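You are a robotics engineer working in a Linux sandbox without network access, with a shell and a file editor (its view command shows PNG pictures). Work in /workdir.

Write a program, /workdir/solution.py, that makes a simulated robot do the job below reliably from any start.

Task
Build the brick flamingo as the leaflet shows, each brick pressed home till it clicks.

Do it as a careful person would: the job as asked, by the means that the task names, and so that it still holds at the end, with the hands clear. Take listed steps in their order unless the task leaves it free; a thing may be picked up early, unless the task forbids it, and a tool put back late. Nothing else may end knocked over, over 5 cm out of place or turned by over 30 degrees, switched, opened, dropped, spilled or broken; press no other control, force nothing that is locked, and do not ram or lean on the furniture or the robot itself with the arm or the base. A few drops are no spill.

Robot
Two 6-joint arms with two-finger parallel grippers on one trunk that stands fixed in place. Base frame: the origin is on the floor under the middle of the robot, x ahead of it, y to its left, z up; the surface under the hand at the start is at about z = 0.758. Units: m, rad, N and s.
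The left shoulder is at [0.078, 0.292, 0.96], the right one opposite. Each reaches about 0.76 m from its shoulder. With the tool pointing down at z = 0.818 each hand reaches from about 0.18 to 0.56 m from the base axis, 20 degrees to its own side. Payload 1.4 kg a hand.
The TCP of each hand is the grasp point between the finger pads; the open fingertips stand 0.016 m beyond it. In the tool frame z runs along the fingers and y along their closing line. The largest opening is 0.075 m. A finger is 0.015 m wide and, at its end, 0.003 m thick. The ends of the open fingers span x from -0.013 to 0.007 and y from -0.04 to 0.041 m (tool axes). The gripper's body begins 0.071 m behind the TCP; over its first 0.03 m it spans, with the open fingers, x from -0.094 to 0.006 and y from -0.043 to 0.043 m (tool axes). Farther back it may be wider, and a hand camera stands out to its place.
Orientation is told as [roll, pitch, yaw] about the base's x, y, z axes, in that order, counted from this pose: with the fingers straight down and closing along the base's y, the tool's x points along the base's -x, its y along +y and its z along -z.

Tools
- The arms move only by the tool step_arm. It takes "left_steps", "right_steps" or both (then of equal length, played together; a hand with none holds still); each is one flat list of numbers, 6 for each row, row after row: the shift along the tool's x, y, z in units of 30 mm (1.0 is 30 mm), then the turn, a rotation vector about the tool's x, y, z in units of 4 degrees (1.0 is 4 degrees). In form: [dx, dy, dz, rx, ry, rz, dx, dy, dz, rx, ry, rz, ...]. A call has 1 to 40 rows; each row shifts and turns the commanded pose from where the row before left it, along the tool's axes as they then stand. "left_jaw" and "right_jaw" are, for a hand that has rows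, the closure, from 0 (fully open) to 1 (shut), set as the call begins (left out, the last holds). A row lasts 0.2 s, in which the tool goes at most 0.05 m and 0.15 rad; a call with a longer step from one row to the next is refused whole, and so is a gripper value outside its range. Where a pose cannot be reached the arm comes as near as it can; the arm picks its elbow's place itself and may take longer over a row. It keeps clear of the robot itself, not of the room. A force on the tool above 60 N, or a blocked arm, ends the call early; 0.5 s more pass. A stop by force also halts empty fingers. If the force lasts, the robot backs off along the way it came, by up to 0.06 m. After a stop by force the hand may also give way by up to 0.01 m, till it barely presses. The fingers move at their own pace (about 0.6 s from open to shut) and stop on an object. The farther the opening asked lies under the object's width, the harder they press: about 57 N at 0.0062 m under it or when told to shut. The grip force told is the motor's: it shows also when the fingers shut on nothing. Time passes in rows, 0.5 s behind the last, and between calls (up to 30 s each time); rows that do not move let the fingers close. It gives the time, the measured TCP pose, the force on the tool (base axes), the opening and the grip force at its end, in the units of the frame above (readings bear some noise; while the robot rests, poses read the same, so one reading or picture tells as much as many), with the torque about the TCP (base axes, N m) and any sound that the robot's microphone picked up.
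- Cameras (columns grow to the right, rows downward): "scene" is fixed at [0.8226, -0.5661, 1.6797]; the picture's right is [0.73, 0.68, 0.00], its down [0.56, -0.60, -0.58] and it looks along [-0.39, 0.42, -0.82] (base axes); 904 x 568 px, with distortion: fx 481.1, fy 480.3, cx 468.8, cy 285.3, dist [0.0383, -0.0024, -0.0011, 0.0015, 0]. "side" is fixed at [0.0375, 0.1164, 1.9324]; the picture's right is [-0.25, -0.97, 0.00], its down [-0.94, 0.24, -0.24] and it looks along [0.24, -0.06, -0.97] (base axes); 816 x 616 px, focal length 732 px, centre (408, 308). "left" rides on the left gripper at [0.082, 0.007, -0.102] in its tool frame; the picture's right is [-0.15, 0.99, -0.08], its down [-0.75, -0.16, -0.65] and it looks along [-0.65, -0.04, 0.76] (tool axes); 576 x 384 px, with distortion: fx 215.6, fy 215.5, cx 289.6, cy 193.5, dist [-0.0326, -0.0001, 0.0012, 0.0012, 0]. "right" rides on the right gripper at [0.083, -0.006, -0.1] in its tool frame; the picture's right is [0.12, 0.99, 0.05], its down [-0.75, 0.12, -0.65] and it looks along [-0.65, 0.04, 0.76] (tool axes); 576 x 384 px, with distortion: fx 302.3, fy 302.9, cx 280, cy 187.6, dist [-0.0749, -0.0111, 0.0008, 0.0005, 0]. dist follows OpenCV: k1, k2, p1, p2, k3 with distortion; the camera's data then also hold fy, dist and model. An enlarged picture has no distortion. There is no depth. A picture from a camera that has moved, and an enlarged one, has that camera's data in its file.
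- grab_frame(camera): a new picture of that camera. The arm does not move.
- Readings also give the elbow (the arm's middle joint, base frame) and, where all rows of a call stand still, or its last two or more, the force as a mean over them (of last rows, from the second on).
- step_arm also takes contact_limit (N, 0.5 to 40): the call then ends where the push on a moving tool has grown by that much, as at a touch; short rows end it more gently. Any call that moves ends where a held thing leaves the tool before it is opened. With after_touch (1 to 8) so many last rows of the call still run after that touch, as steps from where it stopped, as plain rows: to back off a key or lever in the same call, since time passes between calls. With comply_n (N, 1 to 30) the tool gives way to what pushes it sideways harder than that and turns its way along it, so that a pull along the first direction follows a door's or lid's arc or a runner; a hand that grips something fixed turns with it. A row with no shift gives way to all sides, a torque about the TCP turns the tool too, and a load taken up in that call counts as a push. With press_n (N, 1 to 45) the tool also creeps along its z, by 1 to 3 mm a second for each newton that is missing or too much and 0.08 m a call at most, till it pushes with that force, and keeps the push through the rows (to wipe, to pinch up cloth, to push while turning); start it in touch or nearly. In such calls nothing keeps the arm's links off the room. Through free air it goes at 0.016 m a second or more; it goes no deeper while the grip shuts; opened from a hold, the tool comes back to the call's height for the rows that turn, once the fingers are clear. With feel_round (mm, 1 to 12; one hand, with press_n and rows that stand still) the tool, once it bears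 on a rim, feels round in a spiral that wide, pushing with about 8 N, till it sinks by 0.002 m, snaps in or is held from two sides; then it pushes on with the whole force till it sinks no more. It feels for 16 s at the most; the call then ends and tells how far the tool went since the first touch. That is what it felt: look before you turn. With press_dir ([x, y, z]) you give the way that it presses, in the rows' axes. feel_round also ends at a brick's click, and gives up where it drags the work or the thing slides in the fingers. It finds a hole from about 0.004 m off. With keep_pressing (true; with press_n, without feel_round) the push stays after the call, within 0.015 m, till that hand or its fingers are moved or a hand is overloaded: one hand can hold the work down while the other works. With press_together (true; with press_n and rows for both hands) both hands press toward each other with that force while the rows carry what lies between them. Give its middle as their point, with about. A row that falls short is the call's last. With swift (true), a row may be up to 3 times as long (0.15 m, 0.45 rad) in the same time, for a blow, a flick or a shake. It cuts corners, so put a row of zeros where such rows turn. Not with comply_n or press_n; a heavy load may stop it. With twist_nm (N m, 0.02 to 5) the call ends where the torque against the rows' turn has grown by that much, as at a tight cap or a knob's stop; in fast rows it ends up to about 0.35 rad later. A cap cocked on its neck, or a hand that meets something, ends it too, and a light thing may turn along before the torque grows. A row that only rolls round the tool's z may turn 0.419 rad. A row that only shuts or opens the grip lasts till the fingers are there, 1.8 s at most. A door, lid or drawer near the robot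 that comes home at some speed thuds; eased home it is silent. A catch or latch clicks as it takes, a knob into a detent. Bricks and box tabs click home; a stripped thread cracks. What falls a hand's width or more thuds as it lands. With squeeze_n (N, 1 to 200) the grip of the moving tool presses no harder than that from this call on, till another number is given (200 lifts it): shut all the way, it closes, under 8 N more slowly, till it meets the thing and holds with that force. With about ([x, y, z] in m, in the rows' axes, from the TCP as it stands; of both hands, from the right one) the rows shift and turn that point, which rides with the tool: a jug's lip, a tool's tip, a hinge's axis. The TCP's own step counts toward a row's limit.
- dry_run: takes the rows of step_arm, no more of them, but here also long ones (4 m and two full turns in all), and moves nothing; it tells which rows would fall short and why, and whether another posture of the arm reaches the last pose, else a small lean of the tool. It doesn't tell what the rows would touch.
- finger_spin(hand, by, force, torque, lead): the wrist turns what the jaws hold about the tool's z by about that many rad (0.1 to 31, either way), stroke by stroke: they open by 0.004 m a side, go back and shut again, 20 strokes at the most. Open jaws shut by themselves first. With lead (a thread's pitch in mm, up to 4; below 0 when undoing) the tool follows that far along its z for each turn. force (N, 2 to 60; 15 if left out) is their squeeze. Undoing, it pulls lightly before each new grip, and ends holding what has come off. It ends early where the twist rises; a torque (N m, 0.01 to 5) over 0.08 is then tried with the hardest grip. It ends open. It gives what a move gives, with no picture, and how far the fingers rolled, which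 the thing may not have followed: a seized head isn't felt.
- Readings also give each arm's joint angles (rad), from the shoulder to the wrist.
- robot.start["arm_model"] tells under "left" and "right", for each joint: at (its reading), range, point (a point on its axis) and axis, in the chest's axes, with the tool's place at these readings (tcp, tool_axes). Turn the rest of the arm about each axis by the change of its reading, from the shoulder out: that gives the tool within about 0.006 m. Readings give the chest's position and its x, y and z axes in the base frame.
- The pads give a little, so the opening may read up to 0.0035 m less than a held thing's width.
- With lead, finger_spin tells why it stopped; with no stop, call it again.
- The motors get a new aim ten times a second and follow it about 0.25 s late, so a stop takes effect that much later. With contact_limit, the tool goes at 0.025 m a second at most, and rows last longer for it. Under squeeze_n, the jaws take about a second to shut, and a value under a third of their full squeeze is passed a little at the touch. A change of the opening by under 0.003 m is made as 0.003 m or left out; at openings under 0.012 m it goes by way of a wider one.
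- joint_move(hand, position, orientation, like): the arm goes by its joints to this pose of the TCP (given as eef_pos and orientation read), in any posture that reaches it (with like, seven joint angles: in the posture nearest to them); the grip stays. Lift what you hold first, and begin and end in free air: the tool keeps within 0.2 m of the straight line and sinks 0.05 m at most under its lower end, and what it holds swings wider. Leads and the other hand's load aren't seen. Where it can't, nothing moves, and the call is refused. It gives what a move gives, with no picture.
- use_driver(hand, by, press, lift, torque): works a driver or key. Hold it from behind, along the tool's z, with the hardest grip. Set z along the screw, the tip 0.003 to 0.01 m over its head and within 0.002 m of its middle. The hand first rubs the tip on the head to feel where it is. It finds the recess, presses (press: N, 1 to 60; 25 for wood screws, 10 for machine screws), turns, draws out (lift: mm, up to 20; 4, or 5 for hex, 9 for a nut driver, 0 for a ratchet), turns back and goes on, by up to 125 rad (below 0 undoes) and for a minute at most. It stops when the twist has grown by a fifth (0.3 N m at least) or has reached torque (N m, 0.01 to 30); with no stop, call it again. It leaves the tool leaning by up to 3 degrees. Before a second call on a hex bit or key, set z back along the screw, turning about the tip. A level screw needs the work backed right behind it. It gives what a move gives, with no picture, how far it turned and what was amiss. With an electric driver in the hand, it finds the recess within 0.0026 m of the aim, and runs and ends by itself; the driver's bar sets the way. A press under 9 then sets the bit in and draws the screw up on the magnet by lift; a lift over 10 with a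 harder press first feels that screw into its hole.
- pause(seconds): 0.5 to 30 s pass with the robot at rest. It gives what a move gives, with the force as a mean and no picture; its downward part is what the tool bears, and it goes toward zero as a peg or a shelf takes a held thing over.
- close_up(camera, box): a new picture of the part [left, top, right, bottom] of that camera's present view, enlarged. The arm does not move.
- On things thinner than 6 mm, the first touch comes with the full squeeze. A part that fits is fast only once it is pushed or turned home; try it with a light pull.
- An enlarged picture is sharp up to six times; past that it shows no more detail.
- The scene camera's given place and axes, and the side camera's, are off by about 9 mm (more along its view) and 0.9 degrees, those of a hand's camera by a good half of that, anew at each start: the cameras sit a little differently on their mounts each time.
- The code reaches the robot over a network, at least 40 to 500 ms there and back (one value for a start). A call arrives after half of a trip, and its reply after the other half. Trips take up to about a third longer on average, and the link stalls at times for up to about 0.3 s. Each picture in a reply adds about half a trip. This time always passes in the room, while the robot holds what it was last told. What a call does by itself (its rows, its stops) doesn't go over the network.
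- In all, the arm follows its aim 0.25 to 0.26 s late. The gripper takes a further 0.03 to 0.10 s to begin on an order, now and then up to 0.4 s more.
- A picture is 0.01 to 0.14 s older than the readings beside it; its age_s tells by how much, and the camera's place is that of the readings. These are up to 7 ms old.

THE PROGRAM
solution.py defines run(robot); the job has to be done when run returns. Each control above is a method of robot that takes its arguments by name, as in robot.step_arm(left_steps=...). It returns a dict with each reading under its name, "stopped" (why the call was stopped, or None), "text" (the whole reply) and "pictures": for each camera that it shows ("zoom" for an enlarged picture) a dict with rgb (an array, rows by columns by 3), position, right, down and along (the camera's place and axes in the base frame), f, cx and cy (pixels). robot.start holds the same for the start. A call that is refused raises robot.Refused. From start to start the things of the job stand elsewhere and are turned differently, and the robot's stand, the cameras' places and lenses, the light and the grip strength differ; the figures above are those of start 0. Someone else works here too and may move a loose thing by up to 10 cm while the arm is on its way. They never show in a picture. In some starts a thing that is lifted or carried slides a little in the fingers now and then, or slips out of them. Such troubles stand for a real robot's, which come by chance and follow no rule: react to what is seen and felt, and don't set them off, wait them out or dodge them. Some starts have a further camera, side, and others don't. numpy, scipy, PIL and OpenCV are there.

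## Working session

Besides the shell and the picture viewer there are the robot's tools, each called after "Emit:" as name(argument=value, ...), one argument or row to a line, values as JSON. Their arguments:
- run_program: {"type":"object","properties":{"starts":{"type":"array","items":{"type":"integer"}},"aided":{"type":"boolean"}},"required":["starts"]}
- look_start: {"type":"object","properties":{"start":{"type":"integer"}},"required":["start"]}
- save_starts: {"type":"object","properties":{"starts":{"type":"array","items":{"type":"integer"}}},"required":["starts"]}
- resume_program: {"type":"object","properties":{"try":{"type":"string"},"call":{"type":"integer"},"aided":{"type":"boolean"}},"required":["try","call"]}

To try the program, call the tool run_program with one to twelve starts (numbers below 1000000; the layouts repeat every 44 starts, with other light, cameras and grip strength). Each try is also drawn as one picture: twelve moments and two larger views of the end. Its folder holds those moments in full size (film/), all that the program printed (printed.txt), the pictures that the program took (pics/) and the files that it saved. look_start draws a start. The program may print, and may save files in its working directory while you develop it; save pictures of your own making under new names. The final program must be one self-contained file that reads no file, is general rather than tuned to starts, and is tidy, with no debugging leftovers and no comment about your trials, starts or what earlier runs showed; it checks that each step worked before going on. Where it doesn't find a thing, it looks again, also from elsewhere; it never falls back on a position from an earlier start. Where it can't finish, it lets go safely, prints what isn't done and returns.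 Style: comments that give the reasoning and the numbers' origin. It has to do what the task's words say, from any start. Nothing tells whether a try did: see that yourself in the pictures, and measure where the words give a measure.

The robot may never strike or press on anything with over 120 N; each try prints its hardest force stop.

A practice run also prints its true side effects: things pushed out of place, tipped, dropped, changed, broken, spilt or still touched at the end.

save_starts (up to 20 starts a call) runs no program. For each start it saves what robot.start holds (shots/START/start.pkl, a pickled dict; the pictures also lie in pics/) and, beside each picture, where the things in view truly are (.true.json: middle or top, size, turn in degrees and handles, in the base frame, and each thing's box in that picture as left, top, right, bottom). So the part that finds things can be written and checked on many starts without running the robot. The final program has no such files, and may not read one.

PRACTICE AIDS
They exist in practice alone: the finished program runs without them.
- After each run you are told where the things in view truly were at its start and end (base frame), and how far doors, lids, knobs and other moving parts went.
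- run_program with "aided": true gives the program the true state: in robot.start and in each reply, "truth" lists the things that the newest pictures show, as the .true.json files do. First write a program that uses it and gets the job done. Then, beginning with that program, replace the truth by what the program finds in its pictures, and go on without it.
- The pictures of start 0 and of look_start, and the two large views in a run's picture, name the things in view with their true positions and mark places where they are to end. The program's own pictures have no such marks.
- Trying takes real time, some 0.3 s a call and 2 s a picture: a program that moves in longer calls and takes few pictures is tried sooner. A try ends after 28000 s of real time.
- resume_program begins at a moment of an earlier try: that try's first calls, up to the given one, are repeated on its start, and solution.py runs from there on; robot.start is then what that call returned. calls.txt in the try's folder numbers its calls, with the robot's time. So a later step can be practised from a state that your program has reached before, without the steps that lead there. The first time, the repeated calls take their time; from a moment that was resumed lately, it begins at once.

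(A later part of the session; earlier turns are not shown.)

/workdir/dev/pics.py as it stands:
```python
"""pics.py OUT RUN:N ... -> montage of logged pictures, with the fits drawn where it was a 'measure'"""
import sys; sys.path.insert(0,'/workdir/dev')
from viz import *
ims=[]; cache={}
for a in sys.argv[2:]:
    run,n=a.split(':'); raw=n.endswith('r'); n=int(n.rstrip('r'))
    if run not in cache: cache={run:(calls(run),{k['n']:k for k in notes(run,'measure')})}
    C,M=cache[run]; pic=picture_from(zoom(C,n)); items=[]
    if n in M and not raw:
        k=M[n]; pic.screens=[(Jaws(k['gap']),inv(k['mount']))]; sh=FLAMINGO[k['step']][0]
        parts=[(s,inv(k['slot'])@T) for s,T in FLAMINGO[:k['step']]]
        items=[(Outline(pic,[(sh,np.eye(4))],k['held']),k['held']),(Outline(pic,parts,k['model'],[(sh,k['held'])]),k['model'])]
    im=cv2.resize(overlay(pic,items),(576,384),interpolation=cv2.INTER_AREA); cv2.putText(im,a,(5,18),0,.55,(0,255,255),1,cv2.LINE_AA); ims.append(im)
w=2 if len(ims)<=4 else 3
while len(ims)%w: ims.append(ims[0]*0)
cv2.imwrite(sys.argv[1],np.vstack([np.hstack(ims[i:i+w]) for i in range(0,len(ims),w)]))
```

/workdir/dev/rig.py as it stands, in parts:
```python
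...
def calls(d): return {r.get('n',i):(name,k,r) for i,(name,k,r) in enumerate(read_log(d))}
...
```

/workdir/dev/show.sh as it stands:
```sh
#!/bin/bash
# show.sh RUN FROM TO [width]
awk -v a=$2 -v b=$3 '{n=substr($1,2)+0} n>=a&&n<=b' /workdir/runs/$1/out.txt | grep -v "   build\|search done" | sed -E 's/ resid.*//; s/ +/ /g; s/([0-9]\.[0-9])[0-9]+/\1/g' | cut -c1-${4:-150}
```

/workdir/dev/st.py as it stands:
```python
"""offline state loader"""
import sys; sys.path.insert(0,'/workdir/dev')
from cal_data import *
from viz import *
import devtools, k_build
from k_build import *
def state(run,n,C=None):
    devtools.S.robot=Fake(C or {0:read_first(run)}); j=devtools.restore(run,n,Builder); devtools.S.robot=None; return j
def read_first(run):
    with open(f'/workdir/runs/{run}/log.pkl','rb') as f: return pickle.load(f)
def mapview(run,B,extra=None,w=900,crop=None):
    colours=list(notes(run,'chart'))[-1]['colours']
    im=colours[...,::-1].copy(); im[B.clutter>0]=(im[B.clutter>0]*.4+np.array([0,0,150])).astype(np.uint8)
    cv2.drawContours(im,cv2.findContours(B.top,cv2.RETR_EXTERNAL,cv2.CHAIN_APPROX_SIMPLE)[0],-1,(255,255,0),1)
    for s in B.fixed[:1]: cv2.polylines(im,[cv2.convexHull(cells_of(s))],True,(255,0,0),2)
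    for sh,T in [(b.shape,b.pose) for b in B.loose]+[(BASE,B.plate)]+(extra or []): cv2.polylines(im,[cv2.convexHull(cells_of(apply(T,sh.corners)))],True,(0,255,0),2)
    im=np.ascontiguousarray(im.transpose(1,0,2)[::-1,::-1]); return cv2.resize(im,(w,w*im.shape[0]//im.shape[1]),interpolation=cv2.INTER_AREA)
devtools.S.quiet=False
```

```bash
cd /workdir && dev/show.sh 036_start108 100 125 170; dev/show.sh 036_start108 157 170 170; python3 - <<'E'
import sys; sys.path.insert(0,'/workdir/dev')
from st import *
C=calls('036_start108')
for n in range(150,166):
    c=C[n]; r=c[2]
    print(n,c[0],{k:v for k,v in c[1].items() if 'steps' not in k and k!='box'}, r.get('left_eef_pos'), r.get('left_finger_gap'), r.get('left_wrist_force'), r.get('stopped'))
E
sed -n '/^def plate_grips/,/^def /p' src/h_plan.py; sed -n '/^def best_slide/,/^def /p' src/h_plan.py
```

```text
#100 new pink round brick [612 116 754] -75.4 0
#102 new orange round brick [313 239 757] -135 0
#104 new green 2x2 plate [468 310 760] -64.1 0
#106 new white slope [386 318 764] -32.2 0
#108 new pink 2x6 brick [530 353 761] -74.7 0
#110 new black slope [397 510 757] -22.1 0
#110 facing [0.4 0.8 0.7 0.9 0.9 4.0 2.4 2.3 1.6 3.2 1.6 2.3 2.7 2.4 3.9]
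#110 facing [1.1 1.1 0.6 1.3 0.7 2.6 1.8 3.0 1.1 3.6 1.3 3.5 4.0 4.4 4.0]
#110 -- state, built 0 t 195 cpu 24.8
#110 slide plan 0.5 [-20 90 0.0] 0.4 12.6 0
#110 slide [-20 90 0.0] left 2.3 [-8.0 -8.0 16] 12
#113 over plate 0.9 [5.8 4.0 2.0 0.3 -0.0 -0.6]
#118 on plate [-1.6 -1.9 -2.9 0.1 -0.2 0.0]
#119 pinched 0 [-1.5 -3.0 -3.3 0.0 -0.3 0.1]
#125 slid to [509 64 758] -87.2
#125 facing [0.2 0.3 0.4 0.3 0.4 2.4 0.8 1.2 0.9 1.3 1.2 3.3 2.4 4.4 3.8]
#125 facing [3.3 0.4 0.3 0.4 0.3 0.8 2.1 0.8 0.4 1.2 0.5 1.2 1.3 1.1 1.2]
#125 -- state, built 0 t 226 cpu 26.6
#125 slide plan 0.4 [0.0 0.0 0.0] 0.4 7.9 0
#125 plan (4.2)
#125 pick left green 2x2 plate [468 310 760] lean [20] twist 0 pad [0.0 0.0 13] [0.0 0.5 0.3 -1.2 0.1 0.4]
#157 pinched 0 [1.3 -2.3 0.4 0.4 -0.3 -0.5]
150 close_up {'camera': 'left'} None None None None
151 step_arm {'left_jaw': 0.4053333333333333} [0.5026, 0.063, 0.8119] 0.0445 [-1.3, 0.3, -0.6] None
152 step_arm {} [0.503, 0.0649, 0.7897] 0.0445 [3.9, -2.9, -0.2] None
153 close_up {'camera': 'left'} None None None None
154 step_arm {} [0.5019, 0.0574, 0.7878] 0.0445 [-5.9, 3.7, 0.9] None
155 step_arm {} [0.5028, 0.0548, 0.7887] 0.0445 [-10.7, 6.9, 0.6] None
156 step_arm {} [0.5047, 0.0556, 0.7856] 0.0445 [0.0, -0.9, 7.1] None
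157 step_arm {'left_jaw': 1.0} [0.5004, 0.056, 0.7814] 0.0 [0.0, 0.4, 4.7] None
158 step_arm {} [0.4958, 0.0685, 0.7828] 0.0 [7.2, -6.3, 2.6] None
159 step_arm {} [0.4946, 0.0677, 0.7835] 0.0 [1.3, -0.5, -0.9] None
160 step_arm {'left_jaw': 0.9466666666666667} [0.495, 0.0676, 0.7834] 0.0 [1.4, -1.4, 0.7] None
161 step_arm {} [0.4925, 0.0702, 0.8088] 0.0 [-0.4, -1.2, -3.7] None
162 step_arm {} [0.5059, 0.1028, 0.9008] 0.0 [10.7, -5.5, 1.4] None
163 close_up {'camera': 'left'} None None None None
164 close_up {'camera': 'left'} None None None None
165 step_arm {} [0.4583, 0.0348, 0.9647] 0.0 [-0.2, 0.7, -2.0] None
def plate_grips():
    """The plate is too wide for the jaws, so the fingertips pinch three rows of its studs."""
    frames = [shift(*stud) @ spin(EZ, heading * DEG) @ leaning_hand(lean * DEG, PLATE_HEIGHT)
              for heading in (0, 90, 180, 270) for lean in (0, 12, 24, 35, 44) for stud in BASE.studs.centres
              if (np.abs(stud) < BASE.half - PITCH)[0 if heading % 180 else 1]]
    return Grips(BASE, frames, 2 * (PITCH + STUD_RADIUS))


def stud_touches(shape, along):
def best_slide(bench, arms, urgency):
    """The shift that brings the plate within easy reach, if one is worth the
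    trouble, and clearings for the bricks that lie in its way."""
    moves = lattice(np.arange(-16, 3) * 0.01, np.arange(-15, 16) * 0.01, [0])
    length, way = np.linalg.norm(moves, axis=1), np.linspace(0, moves, 9)[1:]
    far = np.min([np.linalg.norm((bench.plate[:3, 3] + moves - arm.kin.base)[:, :2], axis=1) for arm in arms], axis=0)
    cost = urgency * (np.maximum(far - EASY_REACH, 0) / 0.026) ** 3 + 3 * REGRIP * (length > 0) + 20 * length
    swept = way[:, :, None] + apply(bench.plate, BASE.sole)
    standing = distance_map((bench.clutter > 0) | (bench.relief(bench.loose, parts=[]) > bench.table + MM))
    cost += 600 * length * (read_map(standing, swept) < 4 * MM).any(2).mean(0)
    cost += (read_map(distance_map(bench.top), swept[-1]).max(1) / (8 * MM)) ** 2
    blocking = {}
    for brick in bench.loose:
        beyond = np.abs(apply(inv(bench.plate), apply(brick.pose, brick.shape.corners) - way[:, :, None]))[..., :2] - BASE.half
        gap = beyond.max(3).min(2)
        blocking[brick] = (length > 0) & ((gap.min(0) < 4 * MM) | (gap[-1] < 14 * MM))
    best = (cost + 1.5 * REGRIP * sum(blocking.values())).argmin()
    trace("   slide plan", far[length == 0][0], moves[best] / MM, far[best], cost[best], sum(b[best] for b in blocking.values())) if far[length == 0][0] > 0.48 else 0  # DEV
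    future = bench.relief(bench.loose, parts=FLAMINGO, plate=shift(*moves[best]) @ bench.plate, margin=10 * MM)
    return moves[best], [Clearing(bench, arms, brick, future) for brick in blocking if blocking[brick][best]]


def rakes(shape):
```

```bash
cd /workdir && grep -a -A6 -E "^#[0-9]+ slide" runs/0[23]*/out.txt | grep -aE "slide \[|on plate|pinched|slid to" | sed -E 's/runs.//; s/.out.txt//; s/ +/ /g; s/([0-9]\.[0-9])[0-9]+/\1/g' | paste - - - - | sed -E 's/\t[^#]*#[0-9]+//g' | cut -c1-220; python3 dev/pics.py /tmp/p.png 036_start108:113 036_start108:153 036_start108:163 036_start108:125
```

```text
027_start16:#108 slide [-60 40 0.0] left 2.6 [8.0 24 14] 0 on plate [0.9 0.1 0.5 0.2 -0.0 -0.0] pinched 40.5 [1.0 0.7 0.7 0.0 -0.0 0.0] slid to [509 94 758] 84.9
027_start18:#140 slide [-60 80 0.0] left 2.4 [8.0 8.0 16] 12 on plate [0.7 -0.2 -0.2 -0.0 -0.0 -0.0] pinched 40.3 [0.7 -0.5 -0.5 0.1 -0.2 0.0] slid to [453 92 758] 97.9
027_start20:#240 slide [-20 80 0.0] left 2.2 [-8.0 -8.0 16] 12 slid to [525 -2.4 762] -86.1 slide [-20 80 0.0] left 2.5 [-8.0 -8.0 16] 12 on plate [1.3 -3.2 4.6 0.5 0.3 0.1]
027_start20-#255 pinched 40.3 [1.6 -3.1 4.7 0.5 0.3 0.1] slid to [503 62 762] -85.7 slide [-60 10 0.0] left 2.0 [8.0 8.0 16] 12 on plate [0.9 -1.0 0.0 0.2 0.0 -0.1]
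027_start33-#141 pinched 40.5 [0.4 -1.2 -0.2 0.1 0.0 -0.0] slid to [460 48 759] 110 slide [-50 20 0.0] left 2.3 [8.0 8.0 16] 12 on plate [0.5 -0.7 0.0 -0.0 0.1 0.1]
027_start8-#121 pinched 40.5 [0.2 -0.5 -0.2 0.0 0.1 0.1] slid to [495 90 755] 100 slide [-40 -20 0.0] right 3.9 [72 8.0 14] 0 slid to [496 -46 752] -90.9
028_start47:#469 slide [-40 30 0.0] left 2.6 [8.0 40 14] 0 on plate [0.1 -1.1 -0.4 0.3 -0.0 -0.2] pinched 40.1 [-0.5 0.1 -0.8 0.1 -0.0 -0.1] slid to [465 123 759] 144
028_start52:#169 slide [-30 80 0.0] left 2.3 [8.0 8.0 16] 12 slid to [490 41 756] 99.9 slide [0.0 60 0.0] left 1.8 [-8.0 -8.0 14] 0 on plate [-0.6 0.2 -0.2 0.1 0.2 0.0]
028_start76-#117 pinched 40.2 [0.1 0.9 0.0 0.0 0.2 0.1] slid to [539 115 765] -98.9 slide [-20 -40 0.0] right 1.9 [8.0 -8.0 14] 0 on plate [-0.8 0.6 -3.2 0.2 -0.3 -0.1]
030_start12-#116 pinched 0 [0.2 1.8 -3.2 -0.2 -0.0 -0.1] slid to [464 -16 755] -81.1 slide [-30 60 0.0] right 4.8 [8.0 -40 18] 35 on plate [1.7 1.3 -1.0 -0.1 0.0 -0.1]
030_start12-#439 pinched 40 [0.9 0.5 -0.9 0.0 -0.1 -0.2] slid to [442 37 755] -83.2 slide [-60 20 0.0] left 2.0 [8.0 8.0 16] 12 on plate [1.3 0.0 -1.0 0.1 0.1 -0.0]
030_start5-#114 pinched 40.3 [0.9 -0.3 -1.1 0.1 0.1 -0.0] slid to [437 55 760] 111 slide [-40 60 0.0] left 1.7 [-8.0 -8.0 14] 0 on plate [-0.6 0.9 0.0 -0.0 0.0 -0.0]
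030_start76-#132 pinched 40.2 [-0.6 1.1 0.1 -0.0 0.0 -0.0] slid to [497 117 763] -98.6 slide [-60 40 0.0] left 2.6 [8.0 24 14] 0 on plate [-2.0 0.1 0.1 0.1 0.2 -0.2]
031_start104-#116 pinched 40.2 [-1.8 -0.0 0.1 -0.1 0.1 -0.2] slid to [510 95 757] 84.2 slide [-40 10 0.0] left 3.7 [72 8.0 14] 0 on plate [-0.7 1.2 1.0 -0.1 -0.2 -0.0]
031_start104-#360 pinched 40.2 [-0.2 1.6 1.1 -0.2 -0.2 0.1] slid to [474 105 757] 84.1 slide [-80 10 0.0] left 2.3 [8.0 8.0 16] 12 on plate [-0.2 0.4 -0.8 0.0 0.0 -0.1]
031_start96-#141 pinched 40.3 [-0.3 0.2 -0.8 0.0 0.2 -0.1] slid to [470 82 754] 100 slide [-60 70 0.0] left 2.5 [8.0 24 16] 12 on plate [1.3 -2.0 2.0 0.1 0.4 -0.1]
036_start106-#343 pinched 40.3 [1.7 -1.3 1.6 0.1 0.3 -0.2] slid to [455 84 758] 100 slide [-20 90 0.0] left 2.3 [-8.0 -8.0 16] 12 on plate [-1.6 -1.9 -2.9 0.1 -0.2 0.0]
036_start108-#119 pinched 0 [-1.5 -3.0 -3.3 0.0 -0.3 0.1] slid to [509 64 758] -87.2 slide [-10 20 0.0] left 1.8 [8.0 8.0 14] 0 on plate [0.7 1.9 -3.5 -0.4 -0.5 -0.1]
036_start108-#157 pinched 0 [1.3 -2.3 0.4 0.4 -0.3 -0.5]			
```

View /tmp/p.png

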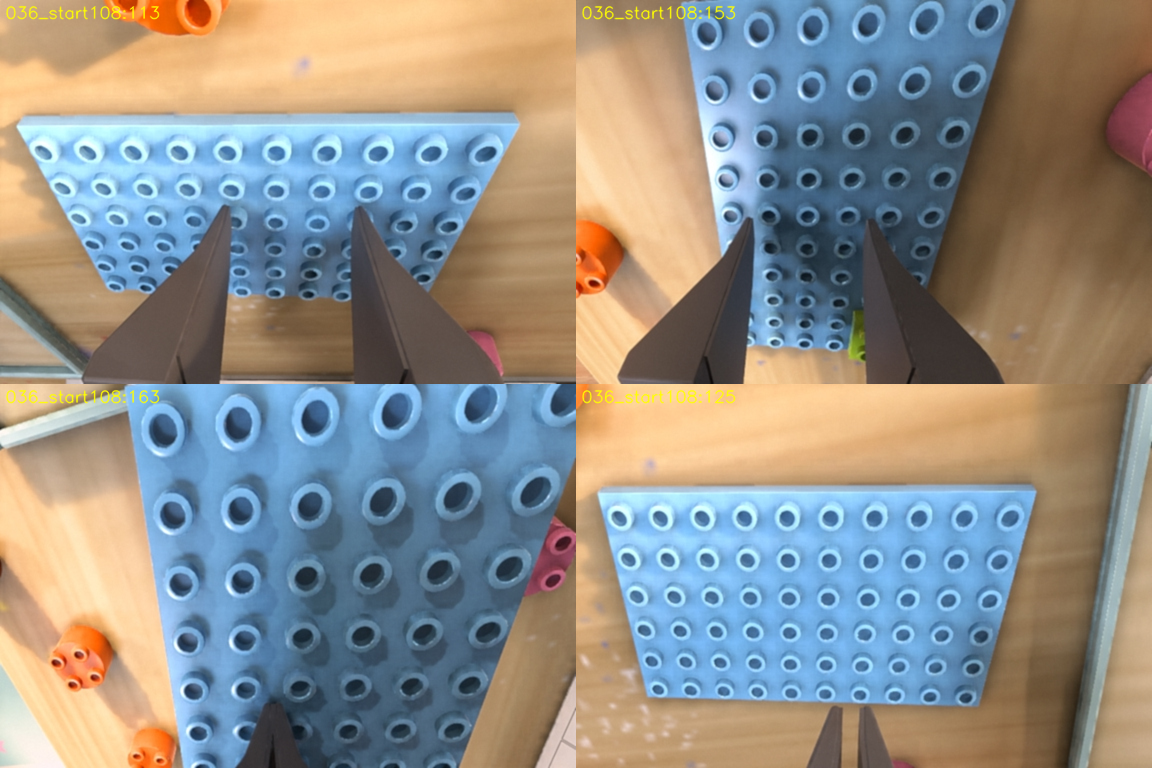

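```bash
cd /workdir && dev/show.sh 036_start109 721 800 170; python3 - <<'E'
import sys; sys.path.insert(0,'/workdir/dev')
from st import *
C=calls('036_start109')
print([ (n,C[n][1]['camera'][0]) for n in range(721,800) if C[n][0]=='close_up'])
for n in range(1000,1008):
    c=C[n]; r=c[2]
    print(n,c[0],{k:v for k,v in c[1].items() if 'steps' not in k and k!='box'}, r.get('left_eef_pos'), r.get('right_eef_pos'), r.get('heard'), r.get('stopped'))
E
```

```text
#721 left [1.4 0.1 0.2 -0.2 -0.0 -0.2]
#721 BUILT 14
#721 -- state, built 14 t 1669 cpu 104
#721 plan (4.7)
#721 pick right pink 2x2 plate [514 -360 758] lean [10] twist 0 pad [0.0 0.0 11] [-0.1 0.9 -0.3 -0.5 -0.1 -1.7]
#723 again pink 2x2 plate 0.7 True [-0.1 0.1 1.3] 0.5 ((pink 2x2 plate 112)) 112
#725 down 0.7 [1.1 0.5 -0.1] [-1.7 0.0 11]
#729 settled [-1.0 0.0 9.4]
#729 INTERRUPTED something keeps the fingers from the pink 2x2 plate
#731 -- state, built 14 t 1685 cpu 104
#731 plan (6.5)
#731 pick right pink 2x2 plate [515 -359 760] lean [10] twist 0 pad [0.0 0.0 9.8] [-0.2 0.9 -0.2 -0.7 0.1 -1.6]
#733 again pink 2x2 plate 0.7 True [-0.9 -1.6 -0.1] 0.5 ((pink 2x2 plate 114)) 114
#735 down 0.8 [0.5 -0.5 -0.3] [-3.0 0.5 3.5]
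#739 settled [-2.0 0.7 3.0]
#740 too wide 37.1 [-0.1 0.6 4.5]
#746 too wide 36.5 [0.3 1.8 4.0]
#752 too wide 36.8 [-0.6 0.4 3.9]
#759 INTERRUPTED the pink 2x2 plate slipped out
#761 -- state, built 14 t 1717 cpu 105
#763 new pink 2x2 plate [543 -336 761] -58.9 9.3
#763 plan (inf)
#763 rake right pink 2x2 plate [543 -336 761] [-130 0.0 0.0] [-0.0 0.6 0.4 -1.8 -0.2 -1.7]
#765 again pink 2x2 plate 0.8 True [3.3 -0.4 0.4] 8.7 ((pink 2x2 plate 112)) 113
#767 down 0.4 [-0.4 -0.4 -0.6] [-2.3 1.2 1.8]
#771 settled [-1.4 1.9 -1.8]
#772 hooked [0.1 0.9 0.4]
#777 again pink 2x2 plate 0.0 False [4.8 2.0 5.5] 6.9 () -92.2
#777 -- state, built 14 t 1748 cpu 106
[(721, 'r'), (723, 'r'), (725, 'r'), (733, 'r'), (735, 'r'), (763, 'r'), (765, 'r'), (767, 'r'), (777, 'r'), (779, 'r'), (781, 'r'), (783, 'r'), (785, 'r'), (787, 'r'), (789, 'r'), (791, 'r'), (793, 'r'), (795, 'r'), (798, 's'), (799, 's')]
1000 step_arm {'right_jaw': 0.0} [0.2287, 0.4442, 1.0256] [0.4648, -0.5806, 1.0319] None None
1001 close_up {'camera': 'right'} None None None None
1002 step_arm {'right_jaw': 0.0} [0.2287, 0.4441, 1.0256] [0.4667, -0.599, 1.0574] None None
1003 close_up {'camera': 'right'} None None None None
1004 step_arm {'right_jaw': 0.0} [0.2286, 0.4443, 1.0256] [0.5567, -0.4698, 1.0019] thud None
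1005 close_up {'camera': 'right'} None None None None
1006 step_arm {'right_jaw': 0.0} [0.2287, 0.4442, 1.0256] [0.2699, -0.3781, 0.9732] None None
1007 close_up {'camera': 'right'} None None None None
```

```bash
cd /workdir && python3 dev/pics.py /tmp/p.png 036_start109:723 036_start109:725 036_start109:763 036_start109:767 036_start109:777 036_start109:779 036_start109:1001 036_start109:1003 036_start109:1005
```

```text
(no output)
```

View /tmp/p.png

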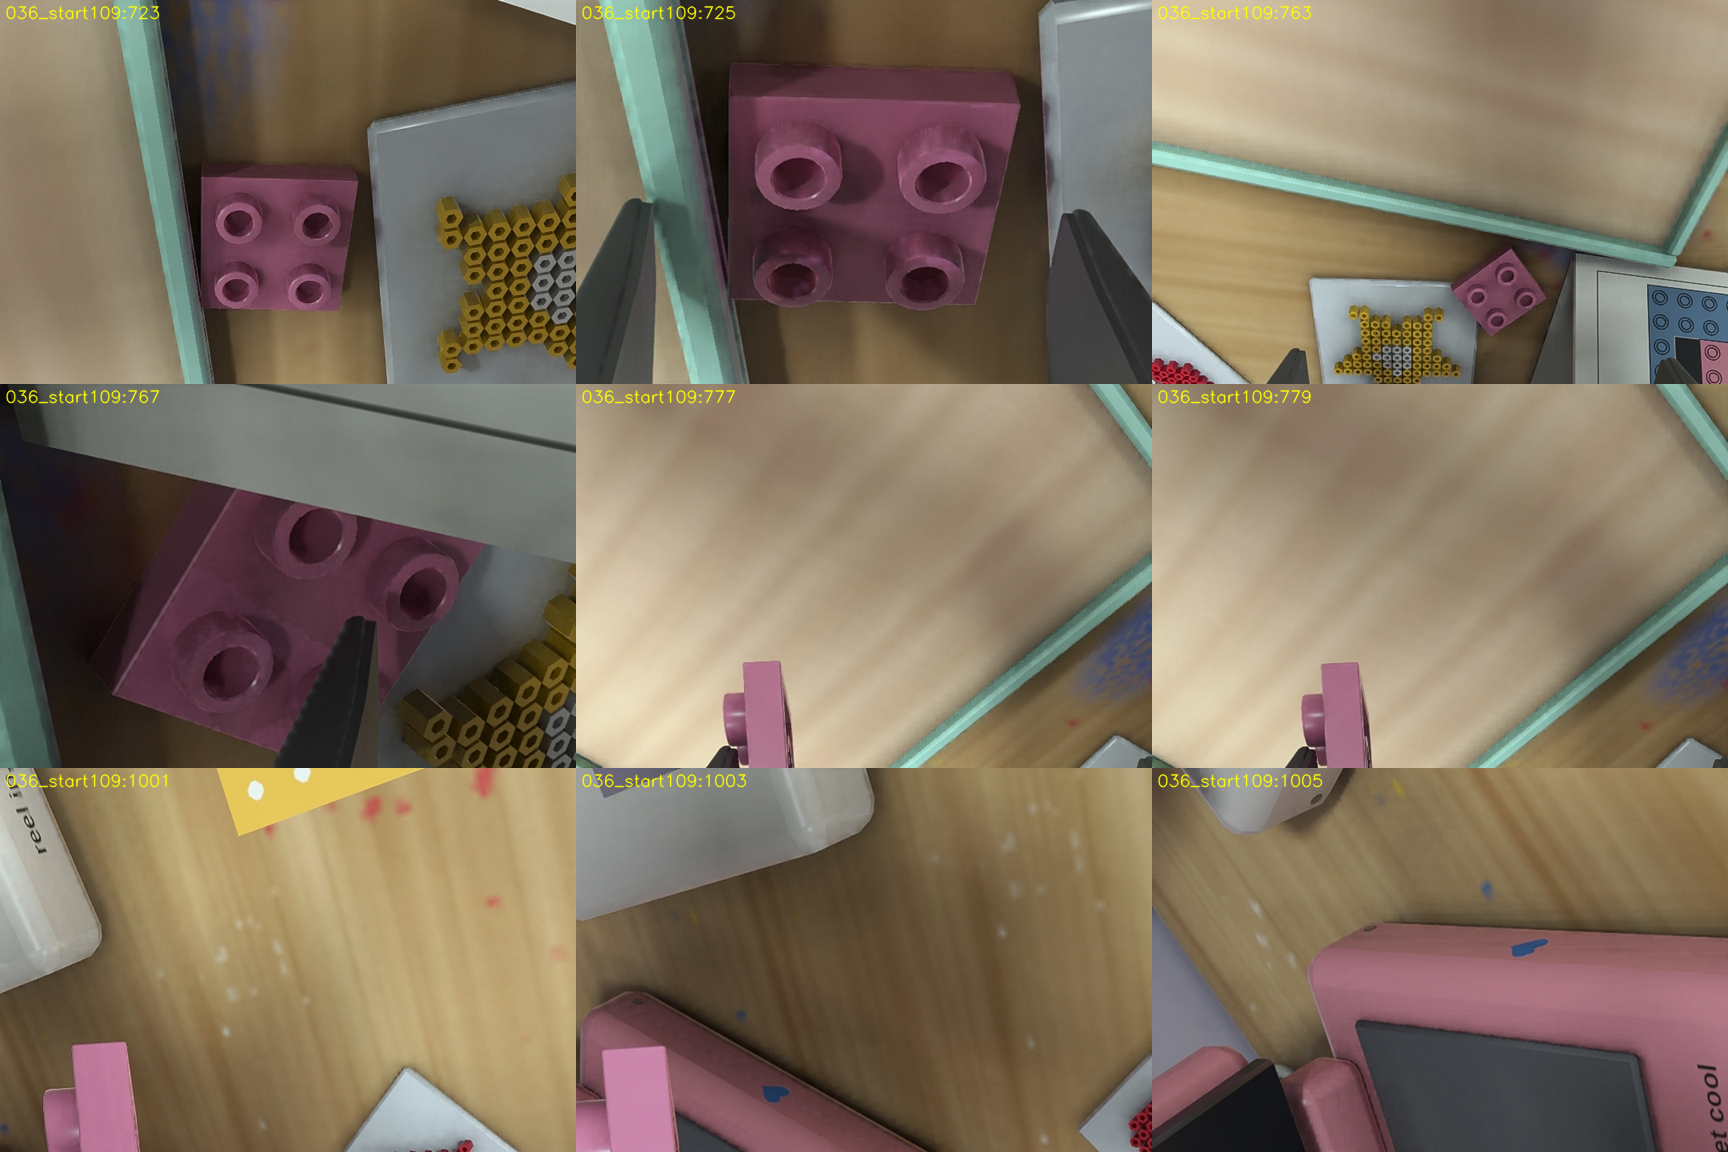

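```bash
cd /workdir && grep -aE "slipped out|something keeps|did not shut|^#[0-9]+ rake" runs/02[78]*/out.txt runs/03[016]*/out.txt | sed -E 's/runs.//; s/.out.txt//; s/INTERRUPTED //; s/\] \[[-0-9. ]*\]$/]/' | cut -c1-110; cat src/g_bench.py
```

```text
027_start16:#384 something keeps the fingers from the pink 2x4 brick
027_start17:#480 the fingers did not shut on the sides of the red slope
027_start17:#490 something keeps the fingers from the red slope
027_start17:#502 the fingers did not shut on the sides of the red slope
027_start17:#514 the fingers did not shut on the sides of the red slope
027_start17:#524 the fingers did not shut on the sides of the red slope
027_start17:#534 something keeps the fingers from the red slope
027_start20:#267 the fingers did not shut on the sides of the green 2x2 plate
027_start20:#275 the fingers did not shut on the sides of the green 2x2 plate
027_start20:#295 the fingers did not shut on the sides of the green 2x2 plate
027_start20:#306 the fingers did not shut on the sides of the green 2x2 plate
027_start20:#628 something keeps the fingers from the pink round brick
027_start21:#757 something keeps the fingers from the pink 2x2 plate
027_start21:#767 something keeps the fingers from the pink 2x2 plate
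027_start21:#777 something keeps the fingers from the pink 2x2 plate
027_start21:#787 something keeps the fingers from the pink 2x2 plate
028_start24:#366 rake left white slope [796 187 759] [-100 84 0.00]
028_start38:#676 something keeps the fingers from the pink 2x2 plate
028_start48:#240 rake left orange round brick [729 477 755] [-38 14 0.00]
030_start5:#408 something keeps the fingers from the pink round brick
031_start104:#454 something keeps the fingers from the red slope
031_start104:#460 rake right red slope [657 -299 761] [-54 45 0.00]
031_start105:#450 the fingers did not shut on the sides of the red slope
031_start105:#461 the fingers did not shut on the sides of the red slope
031_start105:#472 the fingers did not shut on the sides of the red slope
031_start105:#474 rake right red slope [461 -102 772] [-70 0.00 0.00]
031_start47:#298 something keeps the fingers from the white slope
031_start47:#308 something keeps the fingers from the white slope
031_start47:#316 rake left white slope [616 504 765] [-66 -24 0.00]
031_start92:#456 rake left orange round brick [735 476 757] [-40 0.00 0.00]
036_start109:#507 rake right red slope [213 -382 760] [38 14 0.00]
036_start109:#729 something keeps the fingers from the pink 2x2 plate
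036_start109:#759 the pink 2x2 plate slipped out
036_start109:#763 rake right pink 2x2 plate [543 -336 761] [-130 0.00 0.00]
036_start110:#309 something keeps the fingers from the white slope
036_start112:#367 rake left white slope [788 185 761] [-100 84 0.00]
from f_calib import *


# ----------------------------------------------------------------------------
# What stands on the table, and the room that a hand needs
# ----------------------------------------------------------------------------

CELL = 1.25 * MM                # of the maps of the work area
MAP_SIZE = np.round((WORK_AREA[1] - WORK_AREA[0]) / CELL).astype(int)
CLUTTER_HEIGHT = 15 * MM        # tray rims, pencils and the like
# Room taken by the gripper's rack and motor (tool axes), from its data sheet and pictures.
GRIPPER_BODY = Convex(lattice([-0.11, 0.014], [-0.075, 0.075], [-0.3, -0.04]))


def cells_of(points):
    return np.rint((points[..., :2] - WORK_AREA[0]) / CELL).astype(np.int32)


def read_map(chart, points):
    cells = np.clip(cells_of(points), 0, MAP_SIZE - 1)
    return chart[cells[..., 1], cells[..., 0]]


def blank_map(value=0, kind=np.uint8):
    return np.full(MAP_SIZE[::-1], value, kind)


def paint(chart, corners, value, margin=0.0):
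    hull = cv2.convexHull(cells_of(corners))
    cv2.fillConvexPoly(chart, hull, value)
    if margin:
        cv2.polylines(chart, [hull], True, value, int(2 * margin / CELL))
    return chart


def tidied(mask, cracks, specks):
    """The mask without the cracks, and then the specks, under so many cells wide."""
    closed = cv2.morphologyEx(mask, cv2.MORPH_CLOSE, np.ones((cracks, cracks)))
    return cv2.morphologyEx(closed, cv2.MORPH_OPEN, np.ones((specks, specks)))


def on_long_lines(mask, unknown):
    """The cells on straight runs of 0.2 m that lie mostly in the mask and otherwise in the unknown."""
    found, half = blank_map(), int(0.1 / CELL)
    for angle in np.arange(0, 180, 2) * DEG:
        end = np.rint(half * np.array([np.cos(angle), np.sin(angle)])).astype(int)
        line = cv2.line(np.zeros((2 * half + 1,) * 2, np.uint8), half - end, half + end, 1)
        middles = cv2.erode(mask | unknown, line) & (cv2.filter2D(mask, cv2.CV_32F, line / line.sum()) > 0.5)
        found |= cv2.dilate(middles, line)
    return found


def distance_map(taken):
    return cv2.distanceTransform(np.uint8(taken == 0), cv2.DIST_L2, 5) * CELL


def clearance(relief, poses, points):
    """For each pose, how high the lowest of the points stays over what lies under it."""
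    placed = apply(poses, points)
    return (placed[..., 2] - read_map(relief, placed)).min(-1)


def hidden(relief, eyes, target):
    """For each eye, whether something higher than a brick stands between it and the target."""
    sight = np.linspace(target, eyes, 40)
    behind = np.maximum(sight[..., 2], target[2] + 35 * MM) < read_map(relief, sight)
    return (behind | (near_trunk(sight) > 0.4)).any(0)


def clear_part(arm, picture):
    """A mask of the pixels at which a hand's camera sees past the hand."""
    pixels = lattice(*[np.arange(2, n, 4) for n in picture.size[::-1]])[:, ::-1]
    ahead = apply(arm.mount, picture.rays(pixels))
    clear = picture.inside(pixels, 4)
    for solid in (Jaws(arm.gap), GRIPPER_BODY):
        clear &= ~solid.hides(ahead, arm.mount[:3, 3])
    return cv2.resize(cv2.erode(np.uint8(clear).reshape(len(range(2, picture.size[1], 4)), -1), np.ones((5, 5))),
                      tuple(picture.size))


def find_leaflet(views, table):
    """The leaflet as a staircase of boxes. It is an A3 sheet that leans back on
    a stand, and it is where the pictures are paler inside such a rim than outside."""
    half, height, slope = 0.21, 0.297, 65 * DEG

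    def rim(inset):
        points = np.vstack([lattice([inset, height - inset], np.linspace(-0.18, 0.18, 8), [0]),
                            lattice(np.linspace(0.03, 0.26, 6), [inset - half, half - inset], [0])])
        return np.float32(apply(spin(EY, -slope), points))

    def contrast(stands):
        total = 0
        for picture, clear in views:
            pale = np.log(10 + cv2.morphologyEx(picture.smooth(0.8).min(2), cv2.MORPH_CLOSE, np.ones((5, 5))))
            inner, outer = (picture.project(apply(np.float32(inv(picture.camera) @ stands), rim(inset)))
                            for inset in (12 * MM, -12 * MM))
            total += (np.clip(sample(pale, inner) - sample(pale, outer), -0.25, 0.25)
                      * sample(clear, inner) * sample(clear, outer)).sum(1)
        return total

    stands = np.array([shift(*place) for place in lattice(np.arange(0.44, 0.8, 0.01), np.arange(-0.3, 0.3, 0.012), [table])])
    rows = [stands @ spin(EZ, yaw * DEG) for yaw in range(-30, 31, 3)]
    scores = np.array([contrast(row) for row in rows])
    stand = np.vstack(rows)[scores.argmax()]
    trace("leaflet", stand[:2, 3] / MM, yaw_of(stand) / DEG, scores.max(), scores[:, np.linalg.norm(stands[:, :3, 3] - stand[:3, 3], axis=1) > 0.05].max())  # DEV
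    return [apply(stand, lattice([(top - 0.02) / np.tan(slope), 0.25], [-half - 0.01, half + 0.01], [top]))
            for top in np.arange(0.02, 0.29, 0.02)]


class Brick:
    def __init__(self, shape, pose):
        self.shape, self.pose = shape, pose


class Bench:
    """What is known about the table."""

    def __init__(self):
        self.table = 0.758                     # the robot's data give it to a centimetre
        self.plate = None
        self.built = FLAMINGO[:1]
        self.loose = []
        self.tried = []                        # tool poses that have not got the present step done
        self.clutter = blank_map()
        self.eyes, self.seen_from = [], blank_map()     # the camera place behind each mapped cell
        self.top = blank_map(1)                # where there surely is table underneath
        # Till the table is surveyed, the hands stay high and near the robot.
        self.fixed = [lattice([0, 1], [-1, 1], [self.table + 0.09]), lattice([0.58, 1], [-1, 1], [self.table + 0.35])]

    def relief(self, without=(), margin=0.0, parts=None, plate=None):
        """A map of the heights of everything known."""
        plate = self.plate if plate is None else plate
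        things = [(brick.shape, brick.pose) for brick in self.loose if brick not in without]
        if plate is not None:
            things += [(shape, plate @ slot) for shape, slot in (self.built if parts is None else parts)]
        solids = self.fixed + [solid for shape, T in things for solid in shape.solids(T)]
        chart = blank_map(self.table, np.float32)
        for corners in sorted(solids, key=lambda corners: corners[:, 2].max()):
            paint(chart, corners, float(corners[:, 2].max()), margin)
        return chart

    def chart(self, views):
        """Map the leaflet and the low clutter from wide pictures, each with its clear part."""
        places = lattice(*[np.arange(n) for n in MAP_SIZE[::-1]])[:, ::-1] * CELL + WORK_AREA[0]
        places = np.float32(np.c_[places, np.full(len(places), self.table + 6 * MM)]).reshape(*MAP_SIZE[::-1], 3)
        nearest = blank_map(9, np.float32)
        colours = np.zeros(places.shape, np.float32)  # DEV
        for picture, clear in views:
            ahead = apply(np.float32(inv(picture.camera)), places)
            pixels, distance = picture.project(ahead), np.linalg.norm(ahead, axis=2)
            better = (distance < nearest) & (sample(clear, pixels) > 0)
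            rgb = sample(picture.smooth(0.8), pixels) + 10
            # Wood grain and shadows change the brightness; things change the hue, too.
            tint = np.log(rgb / rgb.mean(2, keepdims=True)) + 0.15 * np.log(rgb)
            edges = cv2.morphologyEx(tint, cv2.MORPH_GRADIENT, np.ones((5, 5))).max(2) > 0.085
            nearest[better], self.clutter[better], self.seen_from[better] = distance[better], edges[better], len(self.eyes)
            colours[better] = rgb[better]  # DEV
            self.eyes.append(picture.camera[:3, 3])
        self.fixed = find_leaflet(views, self.table)
        keep("chart", colours=np.uint8(np.clip(colours - 10, 0, 255)))  # DEV

    def take_stock(self):
        """Bricks and plate will move, so they come off the clutter map. The
        table is convex, so it lies under everything between them."""
        things, covered = [(brick.shape, brick.pose) for brick in self.loose] + [(BASE, self.plate)], blank_map()
        for shape, T in things:
            eye, corners = self.eyes[read_map(self.seen_from, T[:3, 3])], np.vstack(shape.solids(T))
            shadow = eye + (corners - eye) * (self.table + 6 * MM - eye[2]) / (corners[:, 2:] - eye[2])
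            paint(covered, shadow, 1, 9 * MM)
        rest = tidied(self.clutter & ~covered, 5, 7)
        # A tray's rim runs on where it passes a brick.
        self.clutter = rest | tidied(self.clutter, 5, 3) & on_long_lines(rest, covered)
        paint(self.clutter, apply(self.plate, BASE.corners), 0)
        _, labels, boxes, _ = cv2.connectedComponentsWithStats(self.clutter)
        self.clutter[(boxes[:, 2:4].max(1) * CELL < 18 * MM)[labels]] = 0       # dabs of paint
        self.top = paint(blank_map(), np.vstack([apply(T, shape.sole) for shape, T in things]), 1)

    def free_room(self, relief):
        """A map of the distance to the nearest thing or the table's known end."""
        return distance_map((relief > self.table + MM) | (self.clutter > 0)
                            | (distance_map(self.top) > 10 * MM))
```

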